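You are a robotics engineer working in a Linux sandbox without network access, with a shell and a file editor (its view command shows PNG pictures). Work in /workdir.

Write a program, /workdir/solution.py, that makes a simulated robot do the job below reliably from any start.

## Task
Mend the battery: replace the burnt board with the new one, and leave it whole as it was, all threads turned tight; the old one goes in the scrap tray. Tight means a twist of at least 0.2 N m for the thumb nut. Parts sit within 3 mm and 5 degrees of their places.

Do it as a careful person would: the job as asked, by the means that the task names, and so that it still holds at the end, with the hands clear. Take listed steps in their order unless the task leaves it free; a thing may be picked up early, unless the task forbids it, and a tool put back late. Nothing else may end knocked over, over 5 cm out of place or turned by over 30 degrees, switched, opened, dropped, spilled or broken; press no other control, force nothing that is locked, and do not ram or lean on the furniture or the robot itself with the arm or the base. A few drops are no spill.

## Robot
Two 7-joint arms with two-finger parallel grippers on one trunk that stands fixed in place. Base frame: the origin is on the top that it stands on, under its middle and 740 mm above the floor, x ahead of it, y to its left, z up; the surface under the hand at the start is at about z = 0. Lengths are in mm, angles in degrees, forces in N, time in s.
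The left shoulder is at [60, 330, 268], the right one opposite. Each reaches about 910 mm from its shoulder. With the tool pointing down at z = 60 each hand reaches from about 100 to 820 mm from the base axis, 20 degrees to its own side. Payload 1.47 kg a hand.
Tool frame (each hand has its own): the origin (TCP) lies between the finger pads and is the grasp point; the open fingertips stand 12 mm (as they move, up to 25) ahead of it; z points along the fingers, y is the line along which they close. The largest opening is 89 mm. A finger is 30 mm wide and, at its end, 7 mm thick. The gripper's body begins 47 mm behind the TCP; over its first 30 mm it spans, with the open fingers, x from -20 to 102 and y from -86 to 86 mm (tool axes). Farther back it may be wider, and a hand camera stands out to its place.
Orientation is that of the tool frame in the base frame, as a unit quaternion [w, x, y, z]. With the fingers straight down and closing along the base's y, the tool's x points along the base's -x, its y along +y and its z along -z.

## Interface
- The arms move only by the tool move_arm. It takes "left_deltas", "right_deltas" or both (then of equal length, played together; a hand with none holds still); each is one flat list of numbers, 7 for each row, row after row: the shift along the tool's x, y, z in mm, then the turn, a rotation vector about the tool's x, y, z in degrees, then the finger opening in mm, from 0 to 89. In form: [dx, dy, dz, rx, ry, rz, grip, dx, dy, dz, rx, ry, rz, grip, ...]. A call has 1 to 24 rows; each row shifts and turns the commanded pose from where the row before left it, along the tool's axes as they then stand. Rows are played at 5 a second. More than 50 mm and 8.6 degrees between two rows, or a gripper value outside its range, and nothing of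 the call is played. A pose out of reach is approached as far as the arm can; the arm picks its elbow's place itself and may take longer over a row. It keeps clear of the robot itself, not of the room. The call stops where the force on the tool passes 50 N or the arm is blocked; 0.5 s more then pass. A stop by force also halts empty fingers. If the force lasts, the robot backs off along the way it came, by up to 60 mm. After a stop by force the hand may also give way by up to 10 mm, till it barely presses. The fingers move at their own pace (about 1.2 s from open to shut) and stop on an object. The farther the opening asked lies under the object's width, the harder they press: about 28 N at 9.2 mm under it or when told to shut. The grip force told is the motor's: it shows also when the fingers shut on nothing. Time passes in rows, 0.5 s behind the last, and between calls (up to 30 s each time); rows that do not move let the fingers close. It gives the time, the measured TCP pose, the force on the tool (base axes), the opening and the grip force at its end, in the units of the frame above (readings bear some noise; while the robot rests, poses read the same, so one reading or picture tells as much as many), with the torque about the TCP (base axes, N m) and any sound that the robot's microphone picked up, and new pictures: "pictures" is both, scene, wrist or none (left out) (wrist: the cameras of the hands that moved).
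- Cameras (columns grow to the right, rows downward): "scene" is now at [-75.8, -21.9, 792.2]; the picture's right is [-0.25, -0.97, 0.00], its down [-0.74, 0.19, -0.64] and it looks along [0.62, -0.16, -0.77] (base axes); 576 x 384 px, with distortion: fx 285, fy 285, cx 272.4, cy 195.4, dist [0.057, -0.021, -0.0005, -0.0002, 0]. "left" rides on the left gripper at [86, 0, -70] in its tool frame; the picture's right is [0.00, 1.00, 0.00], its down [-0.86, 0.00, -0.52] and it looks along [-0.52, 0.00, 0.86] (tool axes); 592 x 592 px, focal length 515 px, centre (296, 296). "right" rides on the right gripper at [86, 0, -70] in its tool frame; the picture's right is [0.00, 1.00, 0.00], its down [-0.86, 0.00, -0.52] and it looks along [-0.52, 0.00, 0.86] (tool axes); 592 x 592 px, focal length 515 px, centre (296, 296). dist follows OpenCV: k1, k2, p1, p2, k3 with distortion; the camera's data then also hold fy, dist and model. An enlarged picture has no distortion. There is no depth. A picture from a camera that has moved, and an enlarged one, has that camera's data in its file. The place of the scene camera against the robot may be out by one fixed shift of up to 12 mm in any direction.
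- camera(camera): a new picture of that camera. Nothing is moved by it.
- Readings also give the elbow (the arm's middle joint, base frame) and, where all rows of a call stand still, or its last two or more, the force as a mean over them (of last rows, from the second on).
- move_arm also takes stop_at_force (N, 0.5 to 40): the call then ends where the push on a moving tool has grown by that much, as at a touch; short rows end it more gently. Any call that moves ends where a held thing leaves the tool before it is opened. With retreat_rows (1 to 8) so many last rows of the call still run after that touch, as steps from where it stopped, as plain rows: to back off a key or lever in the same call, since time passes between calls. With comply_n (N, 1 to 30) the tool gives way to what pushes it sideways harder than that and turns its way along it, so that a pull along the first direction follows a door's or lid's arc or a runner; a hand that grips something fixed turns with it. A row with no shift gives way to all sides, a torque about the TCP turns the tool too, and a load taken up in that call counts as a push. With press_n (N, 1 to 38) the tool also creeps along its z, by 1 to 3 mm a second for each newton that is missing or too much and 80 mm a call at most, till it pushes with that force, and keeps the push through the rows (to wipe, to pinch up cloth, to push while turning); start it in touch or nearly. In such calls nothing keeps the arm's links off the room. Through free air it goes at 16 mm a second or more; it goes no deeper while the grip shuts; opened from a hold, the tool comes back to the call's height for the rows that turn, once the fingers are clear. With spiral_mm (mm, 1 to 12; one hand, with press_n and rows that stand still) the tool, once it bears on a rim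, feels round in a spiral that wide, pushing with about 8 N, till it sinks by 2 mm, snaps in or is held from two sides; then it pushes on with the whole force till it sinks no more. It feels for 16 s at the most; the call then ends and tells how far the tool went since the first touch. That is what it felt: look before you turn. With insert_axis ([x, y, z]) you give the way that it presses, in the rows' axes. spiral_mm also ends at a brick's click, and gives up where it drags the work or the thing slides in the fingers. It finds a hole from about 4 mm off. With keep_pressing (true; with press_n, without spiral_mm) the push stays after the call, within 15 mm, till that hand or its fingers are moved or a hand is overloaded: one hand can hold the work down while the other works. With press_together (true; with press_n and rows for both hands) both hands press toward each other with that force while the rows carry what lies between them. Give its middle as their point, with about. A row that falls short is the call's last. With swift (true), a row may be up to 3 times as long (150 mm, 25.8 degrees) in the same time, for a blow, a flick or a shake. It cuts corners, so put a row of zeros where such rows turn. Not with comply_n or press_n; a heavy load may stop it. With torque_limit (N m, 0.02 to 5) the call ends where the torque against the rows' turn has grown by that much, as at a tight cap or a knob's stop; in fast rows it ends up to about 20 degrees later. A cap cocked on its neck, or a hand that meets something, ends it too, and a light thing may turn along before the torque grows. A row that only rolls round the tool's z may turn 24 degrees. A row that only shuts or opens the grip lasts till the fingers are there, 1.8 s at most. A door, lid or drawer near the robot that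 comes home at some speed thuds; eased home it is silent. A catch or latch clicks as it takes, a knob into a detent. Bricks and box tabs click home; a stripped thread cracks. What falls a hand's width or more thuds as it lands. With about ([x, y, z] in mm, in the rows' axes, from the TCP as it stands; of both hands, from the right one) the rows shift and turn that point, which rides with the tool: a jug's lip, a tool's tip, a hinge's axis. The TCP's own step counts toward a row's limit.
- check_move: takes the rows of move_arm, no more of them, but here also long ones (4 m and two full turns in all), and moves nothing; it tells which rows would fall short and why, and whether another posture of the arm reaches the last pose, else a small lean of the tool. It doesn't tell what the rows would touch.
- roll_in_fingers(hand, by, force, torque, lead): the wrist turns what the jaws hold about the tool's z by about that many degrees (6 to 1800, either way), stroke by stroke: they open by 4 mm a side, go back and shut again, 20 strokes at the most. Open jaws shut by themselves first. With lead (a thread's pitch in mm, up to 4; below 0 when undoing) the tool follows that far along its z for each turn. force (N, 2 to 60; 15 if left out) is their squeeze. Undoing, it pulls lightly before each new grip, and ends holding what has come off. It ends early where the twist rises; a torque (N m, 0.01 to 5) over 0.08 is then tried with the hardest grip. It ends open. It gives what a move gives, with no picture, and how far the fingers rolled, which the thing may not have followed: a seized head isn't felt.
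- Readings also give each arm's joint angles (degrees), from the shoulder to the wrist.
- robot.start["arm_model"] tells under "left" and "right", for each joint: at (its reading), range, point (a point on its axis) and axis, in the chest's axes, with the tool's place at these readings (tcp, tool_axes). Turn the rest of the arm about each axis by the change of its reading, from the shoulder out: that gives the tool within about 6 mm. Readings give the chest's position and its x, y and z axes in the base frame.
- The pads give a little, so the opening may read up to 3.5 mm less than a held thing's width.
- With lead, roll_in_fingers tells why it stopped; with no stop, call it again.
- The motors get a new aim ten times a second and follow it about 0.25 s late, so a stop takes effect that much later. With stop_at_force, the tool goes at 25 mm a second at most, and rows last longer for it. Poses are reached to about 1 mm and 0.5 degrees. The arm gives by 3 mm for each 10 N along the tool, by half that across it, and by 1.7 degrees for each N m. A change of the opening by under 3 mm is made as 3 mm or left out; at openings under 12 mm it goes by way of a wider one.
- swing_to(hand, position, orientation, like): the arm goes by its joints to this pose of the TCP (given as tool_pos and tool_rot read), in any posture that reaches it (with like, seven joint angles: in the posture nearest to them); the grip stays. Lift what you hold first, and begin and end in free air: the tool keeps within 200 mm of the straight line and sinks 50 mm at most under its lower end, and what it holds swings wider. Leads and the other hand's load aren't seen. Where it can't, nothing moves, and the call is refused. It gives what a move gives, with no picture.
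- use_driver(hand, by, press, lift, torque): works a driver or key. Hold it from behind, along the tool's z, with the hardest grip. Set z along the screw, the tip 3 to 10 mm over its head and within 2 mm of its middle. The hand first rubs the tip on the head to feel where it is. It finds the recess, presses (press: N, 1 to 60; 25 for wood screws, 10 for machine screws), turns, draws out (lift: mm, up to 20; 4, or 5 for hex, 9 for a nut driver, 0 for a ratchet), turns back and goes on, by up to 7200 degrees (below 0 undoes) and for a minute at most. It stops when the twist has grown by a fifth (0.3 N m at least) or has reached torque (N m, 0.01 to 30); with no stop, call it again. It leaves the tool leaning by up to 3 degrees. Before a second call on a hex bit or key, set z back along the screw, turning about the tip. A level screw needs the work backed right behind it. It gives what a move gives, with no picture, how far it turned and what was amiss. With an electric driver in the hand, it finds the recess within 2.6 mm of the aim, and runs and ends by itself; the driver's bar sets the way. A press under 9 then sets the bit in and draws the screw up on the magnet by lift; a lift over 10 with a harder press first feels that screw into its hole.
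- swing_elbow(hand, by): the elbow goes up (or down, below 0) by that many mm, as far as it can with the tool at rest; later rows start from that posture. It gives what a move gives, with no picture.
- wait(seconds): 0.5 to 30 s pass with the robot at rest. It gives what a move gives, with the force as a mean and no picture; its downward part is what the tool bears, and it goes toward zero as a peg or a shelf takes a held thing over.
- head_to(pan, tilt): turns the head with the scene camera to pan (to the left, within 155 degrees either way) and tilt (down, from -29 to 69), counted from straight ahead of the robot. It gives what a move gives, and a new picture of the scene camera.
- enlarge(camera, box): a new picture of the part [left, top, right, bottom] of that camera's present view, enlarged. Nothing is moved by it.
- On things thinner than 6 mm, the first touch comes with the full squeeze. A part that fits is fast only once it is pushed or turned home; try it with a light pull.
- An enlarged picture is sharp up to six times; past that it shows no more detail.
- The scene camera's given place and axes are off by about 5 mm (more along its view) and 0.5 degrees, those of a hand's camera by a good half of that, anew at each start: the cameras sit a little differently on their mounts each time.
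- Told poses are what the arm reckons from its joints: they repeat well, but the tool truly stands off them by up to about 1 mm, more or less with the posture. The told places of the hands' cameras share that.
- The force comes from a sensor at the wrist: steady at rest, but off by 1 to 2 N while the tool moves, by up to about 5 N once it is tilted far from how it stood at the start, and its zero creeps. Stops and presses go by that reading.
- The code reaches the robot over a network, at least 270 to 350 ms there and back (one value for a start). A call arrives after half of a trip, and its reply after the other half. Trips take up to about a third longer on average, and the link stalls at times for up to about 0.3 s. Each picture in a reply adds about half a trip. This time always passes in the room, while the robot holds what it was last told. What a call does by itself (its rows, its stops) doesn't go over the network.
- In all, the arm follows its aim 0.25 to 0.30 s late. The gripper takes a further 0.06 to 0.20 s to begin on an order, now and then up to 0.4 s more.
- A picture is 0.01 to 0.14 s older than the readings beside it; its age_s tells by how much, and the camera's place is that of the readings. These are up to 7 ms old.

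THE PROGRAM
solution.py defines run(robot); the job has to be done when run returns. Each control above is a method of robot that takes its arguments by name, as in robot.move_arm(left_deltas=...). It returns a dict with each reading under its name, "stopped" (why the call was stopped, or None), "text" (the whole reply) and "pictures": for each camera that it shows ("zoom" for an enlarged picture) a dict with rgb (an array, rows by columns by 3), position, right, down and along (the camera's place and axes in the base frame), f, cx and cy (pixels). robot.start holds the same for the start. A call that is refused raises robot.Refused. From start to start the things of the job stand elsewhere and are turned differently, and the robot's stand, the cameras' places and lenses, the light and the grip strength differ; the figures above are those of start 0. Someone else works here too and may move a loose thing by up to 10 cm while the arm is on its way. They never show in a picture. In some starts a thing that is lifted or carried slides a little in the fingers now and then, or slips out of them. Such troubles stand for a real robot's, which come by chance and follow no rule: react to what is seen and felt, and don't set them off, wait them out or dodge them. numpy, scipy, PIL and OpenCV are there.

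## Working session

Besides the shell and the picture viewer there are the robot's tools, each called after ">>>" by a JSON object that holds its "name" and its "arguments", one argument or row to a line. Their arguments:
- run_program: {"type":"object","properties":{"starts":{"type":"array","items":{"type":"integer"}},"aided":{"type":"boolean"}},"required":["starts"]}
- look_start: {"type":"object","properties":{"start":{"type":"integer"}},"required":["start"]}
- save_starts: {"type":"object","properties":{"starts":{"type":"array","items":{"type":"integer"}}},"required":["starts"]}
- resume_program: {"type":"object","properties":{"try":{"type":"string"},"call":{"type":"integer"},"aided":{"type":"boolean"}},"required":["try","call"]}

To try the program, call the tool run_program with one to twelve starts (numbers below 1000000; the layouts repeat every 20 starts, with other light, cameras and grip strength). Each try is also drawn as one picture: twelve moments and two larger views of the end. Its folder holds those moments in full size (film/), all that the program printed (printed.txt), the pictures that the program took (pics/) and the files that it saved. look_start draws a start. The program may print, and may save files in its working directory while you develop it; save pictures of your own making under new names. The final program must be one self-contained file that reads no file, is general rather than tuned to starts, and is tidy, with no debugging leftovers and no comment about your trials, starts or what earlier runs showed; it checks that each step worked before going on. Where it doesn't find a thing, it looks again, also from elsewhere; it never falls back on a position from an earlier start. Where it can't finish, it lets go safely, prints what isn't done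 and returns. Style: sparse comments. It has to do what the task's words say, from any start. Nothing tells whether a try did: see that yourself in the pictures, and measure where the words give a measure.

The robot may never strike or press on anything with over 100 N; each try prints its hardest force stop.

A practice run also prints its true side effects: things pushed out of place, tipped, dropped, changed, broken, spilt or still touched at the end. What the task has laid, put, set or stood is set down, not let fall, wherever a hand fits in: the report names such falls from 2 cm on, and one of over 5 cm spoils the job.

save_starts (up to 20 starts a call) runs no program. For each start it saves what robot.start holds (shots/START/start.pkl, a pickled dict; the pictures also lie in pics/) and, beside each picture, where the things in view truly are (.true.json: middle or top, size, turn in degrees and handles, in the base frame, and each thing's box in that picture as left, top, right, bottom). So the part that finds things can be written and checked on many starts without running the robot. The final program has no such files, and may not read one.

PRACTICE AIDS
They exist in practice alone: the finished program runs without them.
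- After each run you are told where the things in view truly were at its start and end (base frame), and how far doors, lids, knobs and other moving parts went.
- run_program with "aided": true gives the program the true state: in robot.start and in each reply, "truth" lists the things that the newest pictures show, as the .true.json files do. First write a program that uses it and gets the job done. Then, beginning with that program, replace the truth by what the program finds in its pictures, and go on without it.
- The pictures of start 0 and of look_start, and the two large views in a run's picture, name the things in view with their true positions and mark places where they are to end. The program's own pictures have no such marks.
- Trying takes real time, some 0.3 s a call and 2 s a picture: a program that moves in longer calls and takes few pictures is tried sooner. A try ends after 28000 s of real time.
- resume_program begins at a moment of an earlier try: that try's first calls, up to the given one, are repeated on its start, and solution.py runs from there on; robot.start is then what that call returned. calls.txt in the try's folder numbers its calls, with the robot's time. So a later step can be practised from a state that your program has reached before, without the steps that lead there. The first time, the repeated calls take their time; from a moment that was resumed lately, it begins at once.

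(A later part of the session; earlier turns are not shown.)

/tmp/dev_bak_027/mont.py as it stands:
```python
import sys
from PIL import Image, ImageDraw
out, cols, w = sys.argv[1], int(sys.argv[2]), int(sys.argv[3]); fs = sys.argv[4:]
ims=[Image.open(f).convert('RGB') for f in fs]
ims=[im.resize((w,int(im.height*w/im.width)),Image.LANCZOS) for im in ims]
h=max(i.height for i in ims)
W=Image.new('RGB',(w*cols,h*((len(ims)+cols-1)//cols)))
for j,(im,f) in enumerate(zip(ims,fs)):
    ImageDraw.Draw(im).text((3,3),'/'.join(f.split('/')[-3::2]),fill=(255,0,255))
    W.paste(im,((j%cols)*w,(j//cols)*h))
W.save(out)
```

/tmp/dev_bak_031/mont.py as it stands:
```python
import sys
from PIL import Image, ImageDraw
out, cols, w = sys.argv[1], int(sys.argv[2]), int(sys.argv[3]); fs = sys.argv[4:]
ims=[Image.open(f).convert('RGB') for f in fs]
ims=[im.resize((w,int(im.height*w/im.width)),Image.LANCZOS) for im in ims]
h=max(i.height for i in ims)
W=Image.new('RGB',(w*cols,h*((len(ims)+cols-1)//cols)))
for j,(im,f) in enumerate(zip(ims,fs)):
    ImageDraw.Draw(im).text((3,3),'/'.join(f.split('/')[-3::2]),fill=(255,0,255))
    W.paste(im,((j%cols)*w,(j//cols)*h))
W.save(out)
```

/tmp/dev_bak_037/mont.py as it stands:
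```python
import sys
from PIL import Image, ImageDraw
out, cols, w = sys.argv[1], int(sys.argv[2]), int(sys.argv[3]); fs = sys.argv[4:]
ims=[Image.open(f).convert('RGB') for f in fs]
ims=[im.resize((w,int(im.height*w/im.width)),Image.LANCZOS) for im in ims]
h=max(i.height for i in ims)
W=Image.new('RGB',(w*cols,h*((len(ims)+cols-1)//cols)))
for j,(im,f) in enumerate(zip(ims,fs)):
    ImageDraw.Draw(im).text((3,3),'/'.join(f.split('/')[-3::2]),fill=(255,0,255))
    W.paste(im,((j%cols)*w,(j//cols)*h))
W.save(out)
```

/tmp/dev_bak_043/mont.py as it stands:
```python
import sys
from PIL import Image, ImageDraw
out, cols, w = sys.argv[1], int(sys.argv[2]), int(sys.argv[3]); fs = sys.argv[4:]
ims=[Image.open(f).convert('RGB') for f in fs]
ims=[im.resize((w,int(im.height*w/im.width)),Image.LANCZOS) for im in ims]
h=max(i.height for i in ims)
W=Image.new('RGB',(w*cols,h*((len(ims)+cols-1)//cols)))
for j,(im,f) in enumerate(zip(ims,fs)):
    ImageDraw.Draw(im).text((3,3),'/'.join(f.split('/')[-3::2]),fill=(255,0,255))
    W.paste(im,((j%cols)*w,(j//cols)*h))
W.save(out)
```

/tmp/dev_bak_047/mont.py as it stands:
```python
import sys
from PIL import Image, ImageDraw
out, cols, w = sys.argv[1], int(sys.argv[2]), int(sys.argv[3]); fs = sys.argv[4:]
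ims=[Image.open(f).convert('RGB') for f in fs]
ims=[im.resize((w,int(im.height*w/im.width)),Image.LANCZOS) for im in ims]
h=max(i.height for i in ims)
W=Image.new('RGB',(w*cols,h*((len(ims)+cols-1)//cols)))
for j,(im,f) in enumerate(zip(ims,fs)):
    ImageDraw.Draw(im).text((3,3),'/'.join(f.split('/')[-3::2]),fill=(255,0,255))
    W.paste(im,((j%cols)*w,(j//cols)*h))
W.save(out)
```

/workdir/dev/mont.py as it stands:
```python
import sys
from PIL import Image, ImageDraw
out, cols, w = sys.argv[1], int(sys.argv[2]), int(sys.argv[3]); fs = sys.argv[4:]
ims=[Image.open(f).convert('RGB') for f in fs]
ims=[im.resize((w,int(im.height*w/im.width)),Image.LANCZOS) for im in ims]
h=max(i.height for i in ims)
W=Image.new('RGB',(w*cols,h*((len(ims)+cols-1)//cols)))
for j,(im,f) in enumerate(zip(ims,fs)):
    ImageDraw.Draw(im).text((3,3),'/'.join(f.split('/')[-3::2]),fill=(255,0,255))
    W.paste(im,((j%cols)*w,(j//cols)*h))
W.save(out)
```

```bash
cd /workdir; awk '/^#145 /,0' runs/051_start393/log.txt | cut -c1-330 | tail -90; ls runs/051_start393
```

```text
#148 move_ R  t657 n1 g64.0 p[408.3,435.5,28.9] yaw59.8 tilt56.8 q[73,76,-18,58,-15,-10,35] F[0.4,-0.8,0.8] Mz0.08 gap76.0/24 the right wrist leant on something, up to 6 N
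      T (service,[445,500,11],60,180)
#149 move_ R {'stop_at_force': 12} t659 n5 g64.0 p[408.3,434.7,47.7] yaw59.8 tilt56.6 q[72,73,-17,61,-16,-10,34] F[0.6,-0.6,-0.5] Mz0.06 gap76.0/24 the right wrist leant on something, up to 12 N
      T (service,[445,499,29],60,180)
#150 move_ R  t661 n2 g64.0 p[407.9,434.5,82.6] yaw59.8 tilt56.6 q[72,67,-15,65,-17,-8,33] F[0.6,-0.7,-0.3] Mz0.08 gap76.0/24 
      T (service,[445,499,64],60,180)
#151 check R ok
#152 move_ R  t668 n24 g64.0 p[377.6,368.2,149.8] yaw-170.2 tilt71.6 q[104,73,-65,94,-15,-40,-85] F[0.8,-0.9,-0.1] Mz0.12 gap76.0/24 
      T (service,[401,426,106],77,55)
#153 move_ R  t670 n5 g64.0 p[375.0,360.6,135.6] yaw-120.0 tilt73.2 q[103,72,-59,97,-7,-42,-117] F[0.9,-0.9,-0.6] Mz0.13 gap76.0/25 
      T (service,[406,415,92],60,50)
#154 move_ R {'pictures': 'wrist'} t671 n1 g64.0 p[374.9,360.7,135.4] yaw-120.1 tilt73.0 q[103,72,-59,97,-7,-42,-117] F[0.6,-1.1,-0.1] Mz0.11 gap76.0/24 
#155 move_ R  t673 n3 g64.0 p[408.0,418.8,130.0] yaw-120.0 tilt73.2 q[91,77,-56,74,-11,-32,-115] F[0.7,-1.1,0.1] Mz0.13 gap76.0/24 
      T (service,[439,473,87],60,50)
#156 move_ R  t674 n2 g64.0 p[408.0,418.8,130.1] yaw-120.0 tilt73.2 q[91,77,-56,74,-11,-32,-115] F[0.6,-0.9,-0.1] Mz0.10 gap76.0/24 
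#157 move_ R  t676 n2 g64.0 p[407.5,418.7,130.8] yaw-120.8 tilt73.1 q[92,77,-56,74,-10,-31,-115] F[0.7,-1.0,-0.2] Mz0.12 gap76.0/24 
      T (service,[439,473,88],60,50)
#158 move_ R {'stop_at_force': 4} t679 n12 g64.0 p[407.4,418.3,115.2] yaw-120.7 tilt73.0 q[92,79,-56,73,-8,-32,-115] F[0.6,-1.9,2.6] Mz0.14 gap76.0/24 
      T (service,[438,472,72],60,50)
   put hatch [0. 0. 0.] height -0.20
#159 move_ R  t681 n1 g86.0 p[407.1,418.2,113.3] yaw-120.1 tilt72.6 q[92,79,-56,73,-9,-31,-115] F[1.0,-1.2,0.2] Mz0.17 gap85.7/0 
      T (service,[428,455,11],59,0)
#160 move_ R  t682 n3 g86.0 p[374.2,360.5,135.1] yaw-120.7 tilt72.6 q[104,72,-60,97,-8,-42,-116] F[0.8,-0.9,0.4] Mz0.12 gap85.7/0 
#161 move_ R  t684 n2 g86.0 p[373.1,360.4,174.5] yaw-120.6 tilt72.7 q[104,66,-61,99,-13,-40,-116] F[0.6,-1.0,0.5] Mz0.11 gap85.7/0 
#162 swing R {'by': 300} t686 n0 g p[373.6,360.4,174.3] yaw-120.7 tilt72.7 q[83,50,-21,100,6,-39,-166] F[0.9,-1.0,0.5] Mz0.15 gap85.7/0 right hand out of reach, approached as far as the arm can: row 1
#163 move_ R {'pictures': 'wrist'} t687 n1 g89.0 p[373.5,360.4,174.2] yaw-120.4 tilt72.7 q[83,50,-21,100,6,-39,-166] F[0.7,-1.0,0.5] Mz0.13 gap88.4/0 
   seen hatch 0.00 False 2
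#164 move_ R {'pictures': 'wrist'} t689 n1 g89.0 p[373.5,360.4,174.2] yaw-120.4 tilt72.7 q[83,50,-21,100,6,-39,-166] F[0.9,-0.8,0.5] Mz0.13 gap88.4/0 
   seen hatch 0.00 False 2
   seen hatch 0.00 False 2
#165 head_ R {'pan': 40.78034200609283, 'tilt': 49.20081363232428} t692 n0 g p[373.4,360.4,174.2] yaw-120.4 tilt72.7 q[83,50,-21,100,6,-39,-166] F[0.6,-0.9,0.5] Mz0.11 gap88.4/0 
   spot hatch 0.45 (350.3 0.0 0.0|94.4 0.0)
#166 check R ok
#167 move_ R  t696 n14 g89.0 p[350.1,-1.0,238.8] yaw-171.3 tilt0.4 q[33,-6,14,122,2,63,-141] F[0.4,0.6,0.4] Mz-0.01 gap88.4/0 
      T (scrapt,[272,-278,15],-69,0)
#168 move_ R {'pictures': 'wrist'} t697 n1 g89.0 p[350.3,-0.5,238.7] yaw-171.3 tilt0.5 q[33,-6,14,122,2,63,-141] F[0.6,0.5,0.0] Mz-0.02 gap88.4/0 
   seen hatch 0.00 False 2
#169 check R ok
#170 move_ R  t702 n17 g89.0 p[350.9,-0.5,238.7] yaw68.7 tilt0.3 q[27,-6,20,122,2,64,-22] F[0.5,0.2,0.1] Mz-0.01 gap88.4/0 
#171 move_ R {'pictures': 'wrist'} t704 n1 g89.0 p[350.9,-0.4,238.8] yaw68.8 tilt0.3 q[27,-6,20,122,2,64,-22] F[0.2,0.3,0.4] Mz-0.01 gap88.4/0 
   seen hatch 0.00 False 2
#172 check R ok
#173 move_ R  t709 n17 g89.0 p[351.3,-0.3,238.8] yaw-171.2 tilt0.4 q[33,-6,14,121,2,64,-142] F[0.5,0.4,-0.1] Mz-0.02 gap88.4/0 
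#174 move_ R {'pictures': 'wrist'} t710 n1 g89.0 p[351.3,-0.2,239.0] yaw-171.2 tilt0.4 q[33,-6,14,121,2,64,-142] F[0.4,0.6,0.1] Mz-0.02 gap88.4/0 
   seen hatch 0.00 False 2
#175 check R ok
#176 move_ R  t713 n7 g89.0 p[350.8,-1.3,378.6] yaw-171.3 tilt0.3 q[39,-7,8,99,1,87,-141] F[0.5,0.2,0.0] Mz-0.02 gap88.4/0 
#177 move_ R {'pictures': 'wrist'} t714 n1 g89.0 p[350.9,-1.3,378.3] yaw-171.3 tilt0.4 q[39,-7,8,99,1,87,-141] F[0.6,0.1,0.3] Mz-0.02 gap88.4/0 
   seen hatch 0.00 False 2
#178 check R ok
#179 move_ R  t719 n17 g89.0 p[351.0,-1.1,378.3] yaw68.5 tilt0.3 q[31,-7,15,100,2,86,-21] F[0.6,0.1,-0.1] Mz-0.02 gap88.4/0 
#180 move_ R {'pictures': 'wrist'} t720 n1 g89.0 p[351.0,-1.1,378.2] yaw68.7 tilt0.3 q[31,-7,15,100,2,86,-21] F[0.6,0.4,-0.1] Mz-0.02 gap88.4/0 
   seen hatch 0.00 False 2
   seen hatch 0.00 False 2
#181 check L ok
#182 move_ L  t722 n1 g60.0 p[219.7,521.0,577.6] yaw-90.2 tilt0.5 q[-15,-24,-17,75,-9,126,-127] F[0.0,0.2,1.1] Mz0.01 gap59.9/0 
#183 check L ok
#184 move_ L  t724 n2 g60.0 p[219.6,521.1,577.6] yaw-85.1 tilt0.5 q[-17,-23,-17,75,-8,126,-123] F[0.1,0.3,1.3] Mz0.01 gap59.9/0 
#185 move_ L {'pictures': 'wrist'} t725 n1 g60.0 p[219.5,521.1,577.6] yaw-85.1 tilt0.5 q[-17,-23,-17,75,-8,126,-123] F[0.0,0.3,1.2] Mz0.01 gap59.9/0 
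#186 check L ok
#187 move_ L  t729 n13 g60.0 p[220.0,520.8,577.5] yaw4.8 tilt0.4 q[-37,-22,-6,75,-3,125,-40] F[0.0,0.3,1.4] Mz0.01 gap59.9/0 
#188 move_ L {'pictures': 'wrist'} t730 n1 g60.0 p[220.0,520.7,577.6] yaw4.7 tilt0.4 q[-37,-22,-6,75,-3,125,-40] F[-0.1,0.3,1.4] Mz0.01 gap59.9/0 
#189 check L ok
#190 move_ L  t734 n13 g60.0 p[219.9,520.8,578.0] yaw94.9 tilt0.4 q[-59,-21,4,75,2,125,41] F[0.0,0.2,1.2] Mz0.01 gap59.9/0 
#191 move_ L {'pictures': 'wrist'} t735 n1 g60.0 p[219.8,520.8,578.0] yaw94.8 tilt0.4 q[-59,-21,4,75,2,125,41] F[0.0,0.3,1.3] Mz0.01 gap59.9/0 
      T (thumbn,[400,201,8],-138,0)
#192 check L ok
#193 move_ L  t740 n13 g60.0 p[219.6,520.9,577.4] yaw-175.1 tilt0.5 q[-83,-23,17,75,9,126,122] F[0.0,0.0,1.4] Mz0.00 gap59.9/0 
#194 move_ L {'pictures': 'wrist'} t741 n1 g60.0 p[219.6,520.9,577.4] yaw-175.2 tilt0.4 q[-83,-23,17,75,9,126,122] F[0.0,0.1,1.3] Mz0.01 gap59.9/0 
#195 check R ok
#196 move_ R  t743 n2 g89.0 p[344.8,-7.9,378.2] yaw68.7 tilt0.3 q[31,-9,15,101,2,86,-22] F[0.6,0.2,0.2] Mz-0.02 gap88.4/0 
#197 check R ok
#198 move_ R  t748 n17 g89.0 p[344.6,-7.7,378.6] yaw-176.4 tilt0.4 q[38,-8,8,101,1,87,-136] F[0.9,0.2,-0.1] Mz-0.02 gap88.4/0 
#199 move_ R {'pictures': 'wrist'} t749 n1 g89.0 p[344.6,-7.7,378.5] yaw-176.4 tilt0.4 q[38,-8,8,101,1,87,-136] F[0.7,0.4,0.2] Mz-0.02 gap88.4/0 
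#200 check R ok
#201 move_ R  t753 n13 g89.0 p[344.5,-7.9,378.3] yaw93.5 tilt0.3 q[32,-9,14,101,2,86,-47] F[0.5,0.3,0.0] Mz-0.02 gap88.4/0 
#202 move_ R {'pictures': 'wrist'} t754 n1 g89.0 p[344.5,-7.9,378.3] yaw93.5 tilt0.3 q[32,-9,14,101,2,86,-47] F[0.5,0.0,0.1] Mz-0.02 gap88.4/0 
#203 check R ok
#204 move_ R  t758 n13 g89.0 p[344.3,-7.7,378.4] yaw3.9 tilt0.3 q[25,-9,20,101,3,86,41] F[0.7,0.0,0.3] Mz-0.01 gap88.4/0 
#205 move_ R {'pictures': 'wrist'} t759 n1 g89.0 p[344.4,-7.7,378.4] yaw3.9 tilt0.3 q[25,-9,20,101,3,86,41] F[0.6,0.5,0.4] Mz-0.01 gap88.4/0 
#206 check R ok
#207 move_ R  t763 n13 g89.0 p[344.2,-8.1,378.4] yaw-86.5 tilt0.1 q[17,-10,27,101,4,87,131] F[0.5,0.2,-0.2] Mz-0.01 gap88.4/0 
#208 move_ R {'pictures': 'wrist'} t764 n1 g89.0 p[344.2,-8.0,378.4] yaw-86.4 tilt0.1 q[17,-10,27,101,4,87,130] F[0.5,0.1,0.2] Mz-0.02 gap88.4/0 
   spot hatch 0.98 (426.3 456.0 0.0|60.7 0.0)
#209 move_ R {'pictures': 'wrist'} t767 n1 g89.0 p[344.2,-8.0,378.4] yaw-86.4 tilt0.1 q[17,-10,27,101,4,87,130] F[0.2,0.5,0.2] Mz-0.02 gap88.4/0 
   sight hatch 0 (430.0 452.3 0.0|61.4 0.0) (429.9 452.1 -0.0|59.4 0.0) 1.00 1.00
   sight hatch 0 (430.0 452.3 0.0|61.4 0.0) (430.0 452.3 -0.2|59.4 0.0) 1.00 1.00
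   sight hatch 1 (430.0 452.3 0.0|61.4 0.0) (426.5 428.1 -0.1|59.5 0.0) 0.83 0.91
   sight hatch 1 (430.0 452.3 0.0|61.4 0.0) (429.1 443.1 -9.9|59.8 0.8) 1.00 1.00
   seen hatch 1.00 (429.9 452.1 -0.0|59.4 0.0) 0
calls.txt
film
film.png
log.txt
pics
printed.txt
solution.py
```

```bash
cd /workdir; cat dev/b_arm.py dev/c_view.py dev/mc.py
```

```text
# ---------------------------------------------------------------- arms

TIP = 24.5  # fingertips ahead of the TCP at a narrow opening
FINGER_HALF = 15.0
WRIST_BACK, WRIST_OFFSET = 247.0, 76.0
REACH = (152.0, 643.0)  # from the shoulder to the wrist centre
ROLL_STEP = 23.9
WIDE, AJAR = 89.0, 60.0
FELL_SHORT = "it fell short"


def grip_pose(turn, height, lean=0.0, shift=0.0):
    """Tool pose in a thing's frame, with the fingers' lowest edge at this height. Leaning lifts the camera."""
    corner = FINGER_HALF * np.sin(np.radians(lean))
    return backed(pose(turn=(0, 0, turn)) @ pose((corner + shift, 0, height + abs(corner)), (180, 0, 0))
                  @ pose(turn=(0, lean, 0)), TIP)


class Arm:
    """One arm. `tool` is its measured pose, `aim` the commanded one, `grip` how it holds `held`."""

    def __init__(self, robot, side):
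        self.robot, self.side = robot, side
        self.sign = 1 if side == "left" else -1
        self.shoulder = np.add(robot.start["chest position"], robot.start["arm_model"][side]["point"][0])
        self.mount = np.eye(4)
        self.held = self.grip = None
        self.read(robot.start)
        self.aim = self.first_tool = self.tool
        self.opening = WIDE

    def read(self, reply):
        w, x, y, z = reply[self.side + "_tool_rot"]
        self.tool = pose(reply[self.side + "_tool_pos"], Rotation.from_quat([x, y, z, w]).as_rotvec(degrees=True))
        self.force = np.array(reply[self.side + "_force"])
        self.twist = reply[self.side + "_moment"][2]
        self.gap = reply[self.side + "_finger_gap"]
        self.joints = reply[self.side + "_joint angles"]
        self.elbow = np.array(reply[self.side + "_elbow"])

    def check_hold(self):
        thing = self.held
        if thing:
            thing.pose = self.tool @ inv(self.grip.pose)
            if self.gap < self.grip.width - 4:
                self.held = None
                raise Missing(thing)

    def look(self):
        reply = self.robot.move_arm(**self.rows([self.aim], [self.opening]), pictures="wrist")
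        self.read(reply)
        self.check_hold()
        return View(reply["pictures"][self.side], self)

    def outward(self, p, axis):
        v = p - WRIST_BACK * axis - self.shoulder
        return unit(v - (v @ axis) * axis)

    def stretch(self, T):
        p, axis = T[:3, 3], T[:3, 2]
        return norm(p - WRIST_BACK * axis - WRIST_OFFSET * self.outward(p, axis) - self.shoulder)

    def roll(self, T):
        """Angle of the last joint about the tool's z, with the elbow up."""
        out = self.outward(T[:3, 3], T[:3, 2])
        return np.degrees(np.arctan2(np.cross(out, T[:3, 0]) @ T[:3, 2], out @ T[:3, 0]))

    def present_roll(self):
        joint = -self.sign * self.joints[6]
        return joint + wrap(self.roll(self.aim) - joint)

    def posed(self, p, roll, axis=-Z):
        p = np.asarray(p, float)
        out = self.outward(p, axis)
        T = pose(p)
        T[:3, :3] = np.column_stack([out, np.cross(axis, out), axis])
        return T @ pose(turn=(0, 0, roll))

    def sweep(self, start, roll, goal, bend):
        """Stations that keep the last joint within its range; with bend 1 they circle the shoulder."""
        a, b = start[:3, 3] - self.shoulder, goal[:3, 3] - self.shoulder
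        bearing = np.arctan2(a[1], a[0])
        swing = np.radians(wrap(np.degrees(np.arctan2(b[1], b[0]) - bearing)))
        count = int(np.clip(max(norm(b - a) / 70, abs(self.roll(goal) - roll) / 32), 0, 7)) + 1
        stations = []
        for t in np.arange(1, count + 1) / count:
            straight = a + t * (b - a)
            radius, angle = (1 - t) * norm(a[:2]) + t * norm(b[:2]), bearing + t * swing
            circling = np.array([radius * np.cos(angle), radius * np.sin(angle), straight[2]])
            stations.append(self.posed(self.shoulder + straight + bend * (circling - straight),
                                       (1 - t) * roll + t * self.roll(goal),
                                       unit((1 - t) * start[:3, 2] + t * goal[:3, 2])))
        return stations

    def reckon(self, joints):
        """The tool's pose at these joint angles."""
        model, T = self.robot.start["arm_model"][self.side], np.eye(4)
        points = np.add(model["point"], self.robot.start["chest position"])
        for point, axis, angle in zip(points, np.array(model["axis"]), np.subtract(joints, model["at"])):
            T = T @ pose(point, axis * angle) @ pose(-point)
        return T @ self.first_tool

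    def tuck(self):
        """Draw the hand up and in by the forearm and the wrist alone, so that the elbow stays where it is."""
        def sprawl(joints):
            T = self.reckon(joints)
            p = T[:3, 3] - self.shoulder
            return np.hypot(norm(p[:2]) - 250, p[2] - 330) + tilt_of(T)

        q = self.joints
        postures = [[*q[:3], elbow, q[4], wrist, q[6]] for elbow in range(35, 120, 5) for wrist in range(90, 170, 10)]
        for joints in sorted(postures, key=sprawl)[:24:4]:
            T = self.reckon(joints)
            x, y, z, w = Rotation.from_matrix(T[:3, :3]).as_quat().tolist()
            with contextlib.suppress(self.robot.Refused):
                self.read(self.robot.swing_to(hand=self.side, position=T[:3, 3].tolist(), orientation=[w, x, y, z],
                                              like=joints))
                self.aim = self.tool
                return

    def lift_elbow(self):
        """The elbow wanders aside as the hand turns; bring it back up."""
        across = unit(np.cross(Z, backed(self.tool, WRIST_BACK)[:3, 3] - self.shoulder))
        if abs((self.elbow - self.shoulder) @ across) > 100:
            with contextlib.suppress(self.robot.Refused):
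                self.read(self.robot.swing_elbow(hand=self.side, by=300))

    def rows(self, poses, openings):
        rows = []
        for last, T, opening in zip([self.aim] + poses, poses, openings):
            D = inv(last) @ T
            rows += [*D[:3, 3], *turn_of(D), opening]
        return {self.side + "_deltas": [round(float(v), 4) for v in rows]}

    def can_follow(self, stations):
        picks = np.unique(np.linspace(0, len(stations) - 1, 24).round().astype(int))
        try:
            reply = self.robot.check_move(**self.rows([stations[i] for i in picks], [self.opening] * 24))
        except self.robot.Refused:
            return False
        return "fall short" not in reply["text"]

    def play(self, poses, openings=None, **options):
        """Follow the poses, one a row. Returns why the arm stopped early, or None."""
        openings = openings or [self.opening] * len(poses)
        for i in range(0, len(poses), 24):
            start, part = self.aim, poses[i:i + 24]
            reply = self.robot.move_arm(**self.rows(part, openings[i:]), **options)
            self.read(reply)
            self.aim, self.opening = part[-1], openings[i + len(part) - 1]
            stopped = reply["stopped"] or (apart(self.tool, self.aim)[0] > 12 and FELL_SHORT)
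            if stopped or "out of reach" in reply["text"]:
                on_line = stopped and "row's line" in stopped
                self.aim = nearest(through(start, part, 0.1), self.tool) if on_line else self.tool
            self.check_hold()
            if stopped:
                return stopped
        return None

    def follow(self, stations):
        """Pass the stations in free air and come to rest at the last. Back off from what it meets."""
        poses = [self.aim] + through(self.aim, stations)
        stopped = self.play(poses[1:] + stations[-1:])
        if stopped:
            reached = np.argmin([sum(apart(T, self.tool)) for T in poses])
            if "left the tool" in stopped:  # no obstacle; this may be told a call after the fingers have shown it
                self.rest()
                return self.follow(poses[reached:])
            if stopped != FELL_SHORT:
                self.play(through(self.aim, poses[max(0, reached - 2):max(1, reached)][::-1]))
            raise Bump(f"the {self.side} arm was stopped ({stopped})")

    def settle(self, T):
        """Come to rest at T, and make up for what the joints lag behind."""
        self.follow([T])
        for _ in range(3):
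            shift, turn = apart(self.tool, T)
            if shift > 0.5 or turn > 0.4:
                self.follow([T @ inv(self.tool) @ self.aim])

    def feel(self, T, step=1.5, force=4):
        """Move to T in short rows. Returns whether a touch ended it."""
        return bool(self.play(line(self.aim, T, step), stop_at_force=force))

    def rest(self, rows=2):
        self.play([self.aim] * rows)

    def fingers(self, opening):
        self.opening = opening
        self.rest(1)


# ---------------------------------------------------------------- pictures

def ramp(value, low, high):
    return np.clip((value - low) / (high - low), 0, 1)


class View:
    """One picture with its camera, its colour classes and what the fingers hide."""

    def __init__(self, picture, arm=None):
        self.told = pose(picture["position"])
        self.told[:3, :3] = Rotation.from_matrix(
            np.column_stack([picture[k] for k in ("right", "down", "along")])).as_matrix()
        self.arm = arm
        if arm:
            self.tool, self.gap = arm.tool, arm.gap
        self.focal = np.array([picture["f"], picture.get("fy", picture["f"])])
        self.middle = np.array([picture["cx"], picture["cy"]]) - 0.5
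        self.dist = picture.get("dist", np.zeros(5))
        self.rgb = cv2.GaussianBlur(np.float32(picture["rgb"]), (0, 0), 0.6)
        self.layers = self.classify()
        self.layers["covered"] = np.zeros(self.rgb.shape[:2], np.float32)
        self.layers["roof"] = np.full(self.rgb.shape[:2], -1000, np.float32)

    def classify(self):
        r, g, b = np.moveaxis(self.rgb, 2, 0) + 4
        top, low = np.maximum(np.maximum(r, g), b), np.minimum(np.minimum(r, g), b)
        green = ramp((g - np.maximum(r, (r + 3 * b) / 4)) / top, 0.08, 0.16) * ramp(top, 30, 45)
        level = np.median(g[green > 0.9]) if (green > 0.9).mean() > 0.03 else 115.0
        plain = 1 - ramp((top - low) / top, 0.2, 0.32)
        return {
            "green": green,
            "yellow": (ramp((np.minimum(r, g) - b) / top, 0.12, 0.25)
                       * ramp(g / r, 0.55, 0.65) * ramp(r / g, 0.85, 0.95)),
            "blue": ramp((b - g) / top, 0.06, 0.16) * ramp((b - r) / top, 0.1, 0.2),
            "red": ramp((r - g) / top, 0.3, 0.45) * ramp((b - g) / top, -0.16, -0.1),
            "grey": plain * ramp(g / level, 0.8, 1.0),
            "light": g / level,
            "warm": cv2.morphologyEx(((r + g) / 2 - b) / level, cv2.MORPH_CLOSE, np.ones((5, 5))),
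            "bluish": (b - g) / level,
            "reddish": (r - g) / level,
            "slate": -(abs(r - g) + g / 2) / level,
        }

    @property
    def camera(self):
        return self.told @ self.arm.mount if self.arm else self.told

    def project(self, points):
        p = apply(inv(self.camera), points)
        xy = p[..., :2] / np.maximum(p[..., 2:], 1.0)
        rr = np.minimum((xy ** 2).sum(-1, keepdims=True), 2.0)
        return xy * (1 + self.dist[0] * rr + self.dist[1] * rr ** 2) * self.focal + self.middle

    def shadow(self, points, margin):
        """The pixels that the body spanned by the points takes up, with a margin that may be below 0."""
        mask = np.zeros_like(self.layers["covered"])
        ahead = apply(inv(self.camera), points)[:, 2] > 10
        if ahead.any():
            outline = cv2.convexHull(np.int32(self.project(points[ahead]).clip(-9999, 9999)))
            cv2.fillConvexPoly(mask, outline, 1.0)
            cv2.polylines(mask, [outline], True, float(margin > 0), 2 * abs(margin))
        return mask

    def changed(self, **layers):
        view = copy.copy(self)
        view.layers = dict(self.layers, **layers)
        return view

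    def behind(self, points):
        return self.changed(covered=np.maximum(self.layers["covered"], self.shadow(points, 4)))

    def under(self, roof, opening):
        """This view without what lies beneath a level roof, unless it shows through the opening."""
        hides = self.shadow(roof, 4) > self.shadow(opening, -4)
        return self.changed(roof=np.where(hides, roof[0, 2] - 4, self.layers["roof"]))

    def without_label(self, corners):
        """This view with a yellow label dulled, but not what lies on it."""
        inside = (self.shadow(corners, 6) > 0) & (self.layers["yellow"] > 0.1)
        if inside.sum() < 20:
            return self
        paper = np.uint8(inside & (norm(self.rgb - np.median(self.rgb[inside], axis=0)) < 45))
        rest = 1 - cv2.dilate(cv2.morphologyEx(paper, cv2.MORPH_CLOSE, np.ones((9, 9))), np.ones((2, 2)))
        return self.changed(yellow=self.layers["yellow"] * rest, warm=self.layers["warm"] * rest)

    def in_sight(self, points, margin=2):
        pixels = self.project(points)
        seen = (pixels >= margin).all(-1) & (pixels <= np.array(self.rgb.shape[1::-1]) - 1 - margin).all(-1)
        seen &= (self.read("covered", pixels) < 0.5) & (self.read("roof", pixels) < points[..., 2])
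        if self.arm:
            eye = apply(inv(self.tool), self.camera[:3, 3])
            ray = apply(inv(self.tool), points) - eye
            ahead, across = np.maximum(ray[..., 2], 1e-3), np.maximum(-ray[..., 0], 1e-3)
            enters = (eye[0] - FINGER_HALF - 3) / across
            leaves = np.minimum(np.minimum((eye[0] + FINGER_HALF + 3) / across, (TIP + 1 - eye[2]) / ahead), 1)
            between = abs(eye[1] + leaves * ray[..., 1]) < self.gap / 2 - 2
            beside = abs(eye[1] + enters * ray[..., 1]) > self.gap / 2 + 17 - 0.3 * (eye[2] + enters * ahead)
            seen &= (leaves < enters) | between | beside
        return seen

    def read(self, layer, pixels):
        if layer.startswith("not "):
            return 1 - self.read(layer[4:], pixels)
        return ndimage.map_coordinates(self.layers[layer], [pixels[..., 1], pixels[..., 0]], order=1, mode="nearest")


"""offline planner Monte-Carlo for dropped nuts"""
import sys,pickle,os,time
os.chdir('/workdir/tmp'); exec(compile(open('/workdir/solution.py').read(),'/workdir/solution.py','exec'))
sys.path.insert(0,'/workdir/dev'); from table import truth
log=lambda *a: None
def setup(i):
    class R:
        start=pickle.load(open(f'/workdir/shots/{i}/start.pkl','rb')); Refused=KeyError
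    j=Job(R); b=j.bench; th=truth(i)
    th.setdefault('new board',dict(centre=(170,464),yaw=20)); th.setdefault('scrap tray',dict(centre=(250,-420),yaw=-90)); th.setdefault('leaflet',dict(centre=(730,205),yaw=0))
    for t,n in ((b.pack,'scooter pack'),(b.tray,'scrap tray'),(b.new,'new board'),(b.leaflet,'leaflet')): t.pose=flat(*th[n]['centre'][:2],0,th[n]['yaw'])
    p=R.start['pictures']; b.map([View(p[a.side],a) for a in j.arms]+[View(p['scene'])]); j.lay_out_pack()
    b.back=470
    loc=apply(inv(b.pack.pose),GROUND); b.free|=(b.to_things(GROUND)>10)&(b.to_robot(GROUND)>0)&(norm(loc)<380)&(loc[...,1]>-330)&(loc[...,1]<200)
    j.workers=[a for a in j.arms if b.to_back(a.shoulder)>ELBOW_ROOM] or j.arms
    for t in b.things: t.fitters=j.workers
    st=np.array([[j.stud_strain(a,x) for x in STUDS_X] for a in j.workers]); j.active=j.workers[int(np.argmin(st.sum(1)))]
    return j,b
def pick(j,thing,goals):
    b=j.bench
    for ws in j.choices(thing,goals):
        for a in dict.fromkeys(w.arm for w in ws):
            for w in [w for w in ws if w.arm is a][:20]:
                f=thing.pose@w.grip.pose; l=w.goal.pose@w.grip.release.pose
                if next(b.routes(a,raised(f,LIFT),a.roll(f),backed(l,HOVER),thing,w.grip),None): return w
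def desc(w): return '%s %.1f grip %.0f/%.0f -> %s'%(w.arm.side[0],w.cost,yaw_of(w.grip.pose),tilt_of(w.grip.pose)*np.sign(w.grip.pose[2,0]),show(w.goal.pose))
if __name__=='__main__':
    j,b=setup(7); nut=b.nuts[0]; nut.adopt(flat(337.2,104.4,0,90.6),nut.lies[2]); j.active=j.arms[0]
    sp=b.spots(nut); print(len(sp),sorted({tuple(s.pose[:2,3].astype(int).tolist()) for s in sp}))
    for a in j.arms:
        for g in nut.lie.grips:
            T=nut.pose@g.pose
            print(a.side,show(T),'eff %.1f cramp %.1f roll %.0f str %.0f room %.0f'%(j.effort(a,nut,g,nut.pose),b.cramp(nut,g),a.roll(T),a.stretch(T),b.room(apply(T,hand(36.)),nut)),[round(c,1) for c,_ in j.ranked(a,nut,g.release,sp,2)])
    print(desc(pick(j,nut,sp)))
```

```bash
cd /workdir; ls runs/051_start393/pics | head -50; grep -n "sight hatch" runs/051_start393/log.txt | sed -n 1,70p | cut -c1-140
```

```text
228_scene.json
228_scene.png
229_scene.json
229_scene.png
230_scene.json
230_scene.png
234_left.json
234_left.png
237_left.json
237_left.png
240_left.json
240_left.png
253_left.json
253_left.png
260_right.json
260_right.png
284_right.json
284_right.png
292_left.json
292_left.png
295_left.json
295_left.png
309_left.json
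309_left.png
312_left.json
312_left.png
317_left.json
317_left.png
329_left.json
329_left.png
332_left.json
332_left.png
337_left.json
337_left.png
344_right.json
344_right.png
355_right.json
355_right.png
366_right.json
366_right.png
369_right.json
369_right.png
372_right.json
372_right.png
376_right.json
376_right.png
389_right.json
389_right.png
399_right.json
399_right.png
10:   sight hatch 0 (414.3 227.3 0.0|0.0 0.0) (415.7 226.3 0.0|2.2 0.0) 0.67 0.67
11:   sight hatch 0 (414.3 227.3 0.0|0.0 0.0) (421.3 229.7 9.2|2.0 0.6) 0.77 0.85
12:   sight hatch 1 (414.3 227.3 0.0|0.0 0.0) (425.4 232.5 0.2|2.2 0.0) 0.96 0.83
13:   sight hatch 1 (414.3 227.3 0.0|0.0 0.0) (425.5 232.6 0.3|2.1 0.3) 0.96 0.83
19:   sight hatch 0 (412.9 232.5 0.0|2.8 0.0) (413.7 236.0 -0.0|2.3 0.0) 0.39 0.44
20:   sight hatch 0 (412.9 232.5 0.0|2.8 0.0) (425.2 232.7 16.7|2.3 0.2) 0.97 0.81
21:   sight hatch 1 (412.9 232.5 0.0|2.8 0.0) (415.4 232.3 -0.3|2.3 0.0) 0.51 0.64
22:   sight hatch 1 (412.9 232.5 0.0|2.8 0.0) (416.4 231.7 -0.0|2.3 3.2) 0.52 0.63
23:   sight hatch 0 (414.6 232.5 7.9|2.8 12.0) (425.2 232.7 16.7|2.3 0.2) 0.97 0.81
24:   sight hatch 0 (414.6 232.5 7.9|2.8 12.0) (425.2 232.7 16.7|2.3 0.2) 0.97 0.81
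25:   sight hatch 0 (416.4 232.6 16.1|2.8 25.0) (425.2 232.7 16.8|2.3 0.2) 0.97 0.81
26:   sight hatch 0 (416.4 232.6 16.1|2.8 25.0) (419.5 231.3 27.3|0.6 11.9) 0.47 0.69
27:   sight hatch 0 (418.4 232.6 25.4|2.8 42.0) (425.2 232.7 16.7|2.3 0.2) 0.97 0.81
28:   sight hatch 0 (418.4 232.6 25.4|2.8 42.0) (425.1 241.5 17.6|-6.3 25.8) 0.40 0.37
29:   sight hatch 0 (416.7 232.6 17.7|2.8 12.0) (406.3 231.8 16.8|2.3 2.2) 0.48 0.57
30:   sight hatch 0 (416.7 232.6 17.7|2.8 12.0) (425.2 232.7 16.7|2.3 0.2) 0.97 0.81
31:   sight hatch 0 (420.7 232.7 35.9|2.8 25.0) (411.8 226.4 36.3|-1.5 39.0) 0.37 0.34
32:   sight hatch 0 (420.7 232.7 35.9|2.8 25.0) (425.2 232.7 16.7|2.3 0.2) 0.97 0.81
33:   sight hatch 0 (425.3 232.7 56.9|2.8 42.0) (427.5 225.5 49.5|10.2 31.4) 0.33 0.36
34:   sight hatch 0 (425.3 232.7 56.9|2.8 42.0) (421.9 235.1 54.9|1.7 35.6) 0.06 0.19
35:   sight hatch 1 (414.6 232.5 7.9|2.8 12.0) (409.7 235.9 8.9|3.2 16.1) 0.35 0.55
36:   sight hatch 1 (414.6 232.5 7.9|2.8 12.0) (407.4 229.3 3.6|1.9 16.9) 0.38 0.64
37:   sight hatch 1 (416.4 232.6 16.1|2.8 25.0) (419.2 232.8 19.4|-0.1 47.0) 0.41 0.38
38:   sight hatch 1 (416.4 232.6 16.1|2.8 25.0) (416.2 224.9 30.6|-0.7 32.2) 0.57 0.60
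39:   sight hatch 1 (418.4 232.6 25.4|2.8 42.0) (424.8 235.2 33.3|0.7 48.6) 0.48 0.44
40:   sight hatch 1 (418.4 232.6 25.4|2.8 42.0) (415.2 226.7 34.3|-1.0 42.2) 0.59 0.69
41:   sight hatch 1 (416.7 232.6 17.7|2.8 12.0) (417.1 239.5 24.3|4.3 15.4) 0.41 0.44
42:   sight hatch 1 (416.7 232.6 17.7|2.8 12.0) (423.2 229.2 7.8|1.5 11.8) 0.45 0.78
43:   sight hatch 1 (420.7 232.7 35.9|2.8 25.0) (423.6 234.1 10.7|0.4 9.7) 0.47 0.57
44:   sight hatch 1 (420.7 232.7 35.9|2.8 25.0) (424.9 232.0 20.4|1.7 16.2) 0.30 0.57
45:   sight hatch 1 (425.3 232.7 56.9|2.8 42.0) (422.4 236.7 20.8|-1.7 18.0) 0.41 0.53
46:   sight hatch 1 (425.3 232.7 56.9|2.8 42.0) (427.3 233.6 39.9|2.9 31.2) 0.18 0.25
52:   sight hatch 0 (405.2 227.7 0.0|2.8 0.0) (407.2 228.0 -0.1|2.3 0.0) 0.48 0.50
53:   sight hatch 0 (405.2 227.7 0.0|2.8 0.0) (424.5 231.8 13.6|1.7 2.4) 0.59 0.92
54:   sight hatch 1 (405.2 227.7 0.0|2.8 0.0) (405.6 231.8 -0.2|2.3 0.0) 0.59 0.67
55:   sight hatch 1 (405.2 227.7 0.0|2.8 0.0) (407.5 233.6 1.5|2.3 7.9) 0.63 0.70
56:   sight hatch 0 (409.6 228.0 7.9|2.8 12.0) (424.5 232.5 16.7|2.3 0.2) 0.95 0.92
57:   sight hatch 0 (409.6 228.0 7.9|2.8 12.0) (424.5 232.5 16.7|2.3 0.2) 0.95 0.92
58:   sight hatch 0 (414.2 228.4 16.1|2.8 25.0) (424.5 232.5 16.7|2.3 0.2) 0.95 0.92
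59:   sight hatch 0 (414.2 228.4 16.1|2.8 25.0) (424.5 232.5 16.7|2.3 0.2) 0.95 0.92
60:   sight hatch 0 (419.5 228.8 25.4|2.8 42.0) (425.8 225.2 33.1|1.3 38.0) 0.58 0.53
61:   sight hatch 0 (419.5 228.8 25.4|2.8 42.0) (425.7 225.6 26.4|6.3 32.1) 0.23 0.30
62:   sight hatch 0 (415.1 228.4 17.7|2.8 12.0) (406.2 232.1 17.2|2.3 3.9) 0.61 0.69
63:   sight hatch 0 (415.1 228.4 17.7|2.8 12.0) (424.5 232.5 16.7|2.3 0.2) 0.95 0.92
64:   sight hatch 0 (425.4 229.2 35.9|2.8 25.0) (427.3 227.8 36.5|6.8 20.1) 0.50 0.59
65:   sight hatch 0 (425.4 229.2 35.9|2.8 25.0) (424.5 232.5 16.7|2.3 0.2) 0.95 0.92
66:   sight hatch 0 (437.2 230.1 56.9|2.8 42.0) (430.6 225.9 45.2|8.7 26.7) 0.45 0.44
67:   sight hatch 0 (437.2 230.1 56.9|2.8 42.0) (444.8 236.4 47.5|3.5 24.9) 0.08 0.42
68:   sight hatch 1 (409.6 228.0 7.9|2.8 12.0) (409.9 232.1 -2.1|-0.6 31.0) 0.46 0.43
69:   sight hatch 1 (409.6 228.0 7.9|2.8 12.0) (406.3 230.9 0.3|2.3 4.1) 0.62 0.69
70:   sight hatch 1 (414.2 228.4 16.1|2.8 25.0) (426.2 238.0 22.2|5.8 28.5) 0.26 0.62
71:   sight hatch 1 (414.2 228.4 16.1|2.8 25.0) (414.0 226.6 17.4|0.3 23.5) 0.51 0.71
72:   sight hatch 1 (419.5 228.8 25.4|2.8 42.0) (415.5 232.4 15.5|2.3 43.7) 0.58 0.40
73:   sight hatch 1 (419.5 228.8 25.4|2.8 42.0) (423.0 230.0 21.2|2.6 41.0) 0.49 0.51
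74:   sight hatch 1 (415.1 228.4 17.7|2.8 12.0) (410.0 233.4 6.9|-3.6 39.1) 0.39 0.44
75:   sight hatch 1 (415.1 228.4 17.7|2.8 12.0) (408.1 233.9 2.3|2.3 9.5) 0.62 0.71
76:   sight hatch 1 (425.4 229.2 35.9|2.8 25.0) (423.2 224.9 31.9|8.5 25.3) 0.43 0.48
77:   sight hatch 1 (425.4 229.2 35.9|2.8 25.0) (424.5 232.6 -0.3|2.3 0.2) 0.95 0.92
78:   sight hatch 1 (437.2 230.1 56.9|2.8 42.0) (428.1 223.3 54.6|6.0 39.0) 0.24 0.24
79:   sight hatch 1 (437.2 230.1 56.9|2.8 42.0) (437.2 230.1 56.9|2.8 42.0) 0.00 0.18
95:   sight hatch 0 (417.2 232.5 0.0|0.0 0.0) (414.5 234.4 0.0|2.2 0.0) 0.49 0.57
96:   sight hatch 0 (417.2 232.5 0.0|0.0 0.0) (424.6 232.6 16.9|2.2 0.3) 0.95 0.85
97:   sight hatch 1 (417.2 232.5 0.0|0.0 0.0) (424.6 232.6 -0.0|2.2 0.0) 0.95 0.85
98:   sight hatch 1 (417.2 232.5 0.0|0.0 0.0) (424.6 232.7 -0.1|2.2 0.3) 0.95 0.85
107:   sight hatch 0 (439.6 235.1 0.0|2.8 0.0) (438.2 236.6 -0.2|2.2 0.0) 0.38 0.49
108:   sight hatch 0 (439.6 235.1 0.0|2.8 0.0) (426.1 232.4 17.2|2.1 0.3) 0.99 0.89
109:   sight hatch 1 (439.6 235.1 0.0|2.8 0.0) (445.1 233.1 0.2|2.1 0.0) 0.56 0.54
110:   sight hatch 1 (439.6 235.1 0.0|2.8 0.0) (445.0 233.4 0.2|2.1 1.3) 0.56 0.54
111:   sight hatch 0 (437.7 235.0 7.9|2.8 12.0) (426.1 232.4 17.2|2.1 0.3) 0.99 0.89
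112:   sight hatch 0 (437.7 235.0 7.9|2.8 12.0) (437.7 237.6 -4.4|1.4 3.8) 0.40 0.47
```

```bash
cd /workdir; P=runs/051_start393/pics; python3 dev/mont.py tmp/m.png 4 360 $P/234_left.png $P/237_left.png $P/260_right.png $P/376_right.png $P/389_right.png $P/399_right.png $(ls $P/*right.png | tail -1) $(ls runs/050_start392/pics/*_left.png | sed -n 14p); ls $P | tail -30
```

```text
401_scene.json
401_scene.png
404_right.json
404_right.png
407_right.json
407_right.png
410_right.json
410_right.png
413_right.json
413_right.png
416_right.json
416_right.png
421_left.json
421_left.png
425_left.json
425_left.png
428_left.json
428_left.png
431_left.json
431_left.png
436_right.json
436_right.png
439_right.json
439_right.png
442_right.json
442_right.png
445_right.json
445_right.png
446_right.json
446_right.png
```

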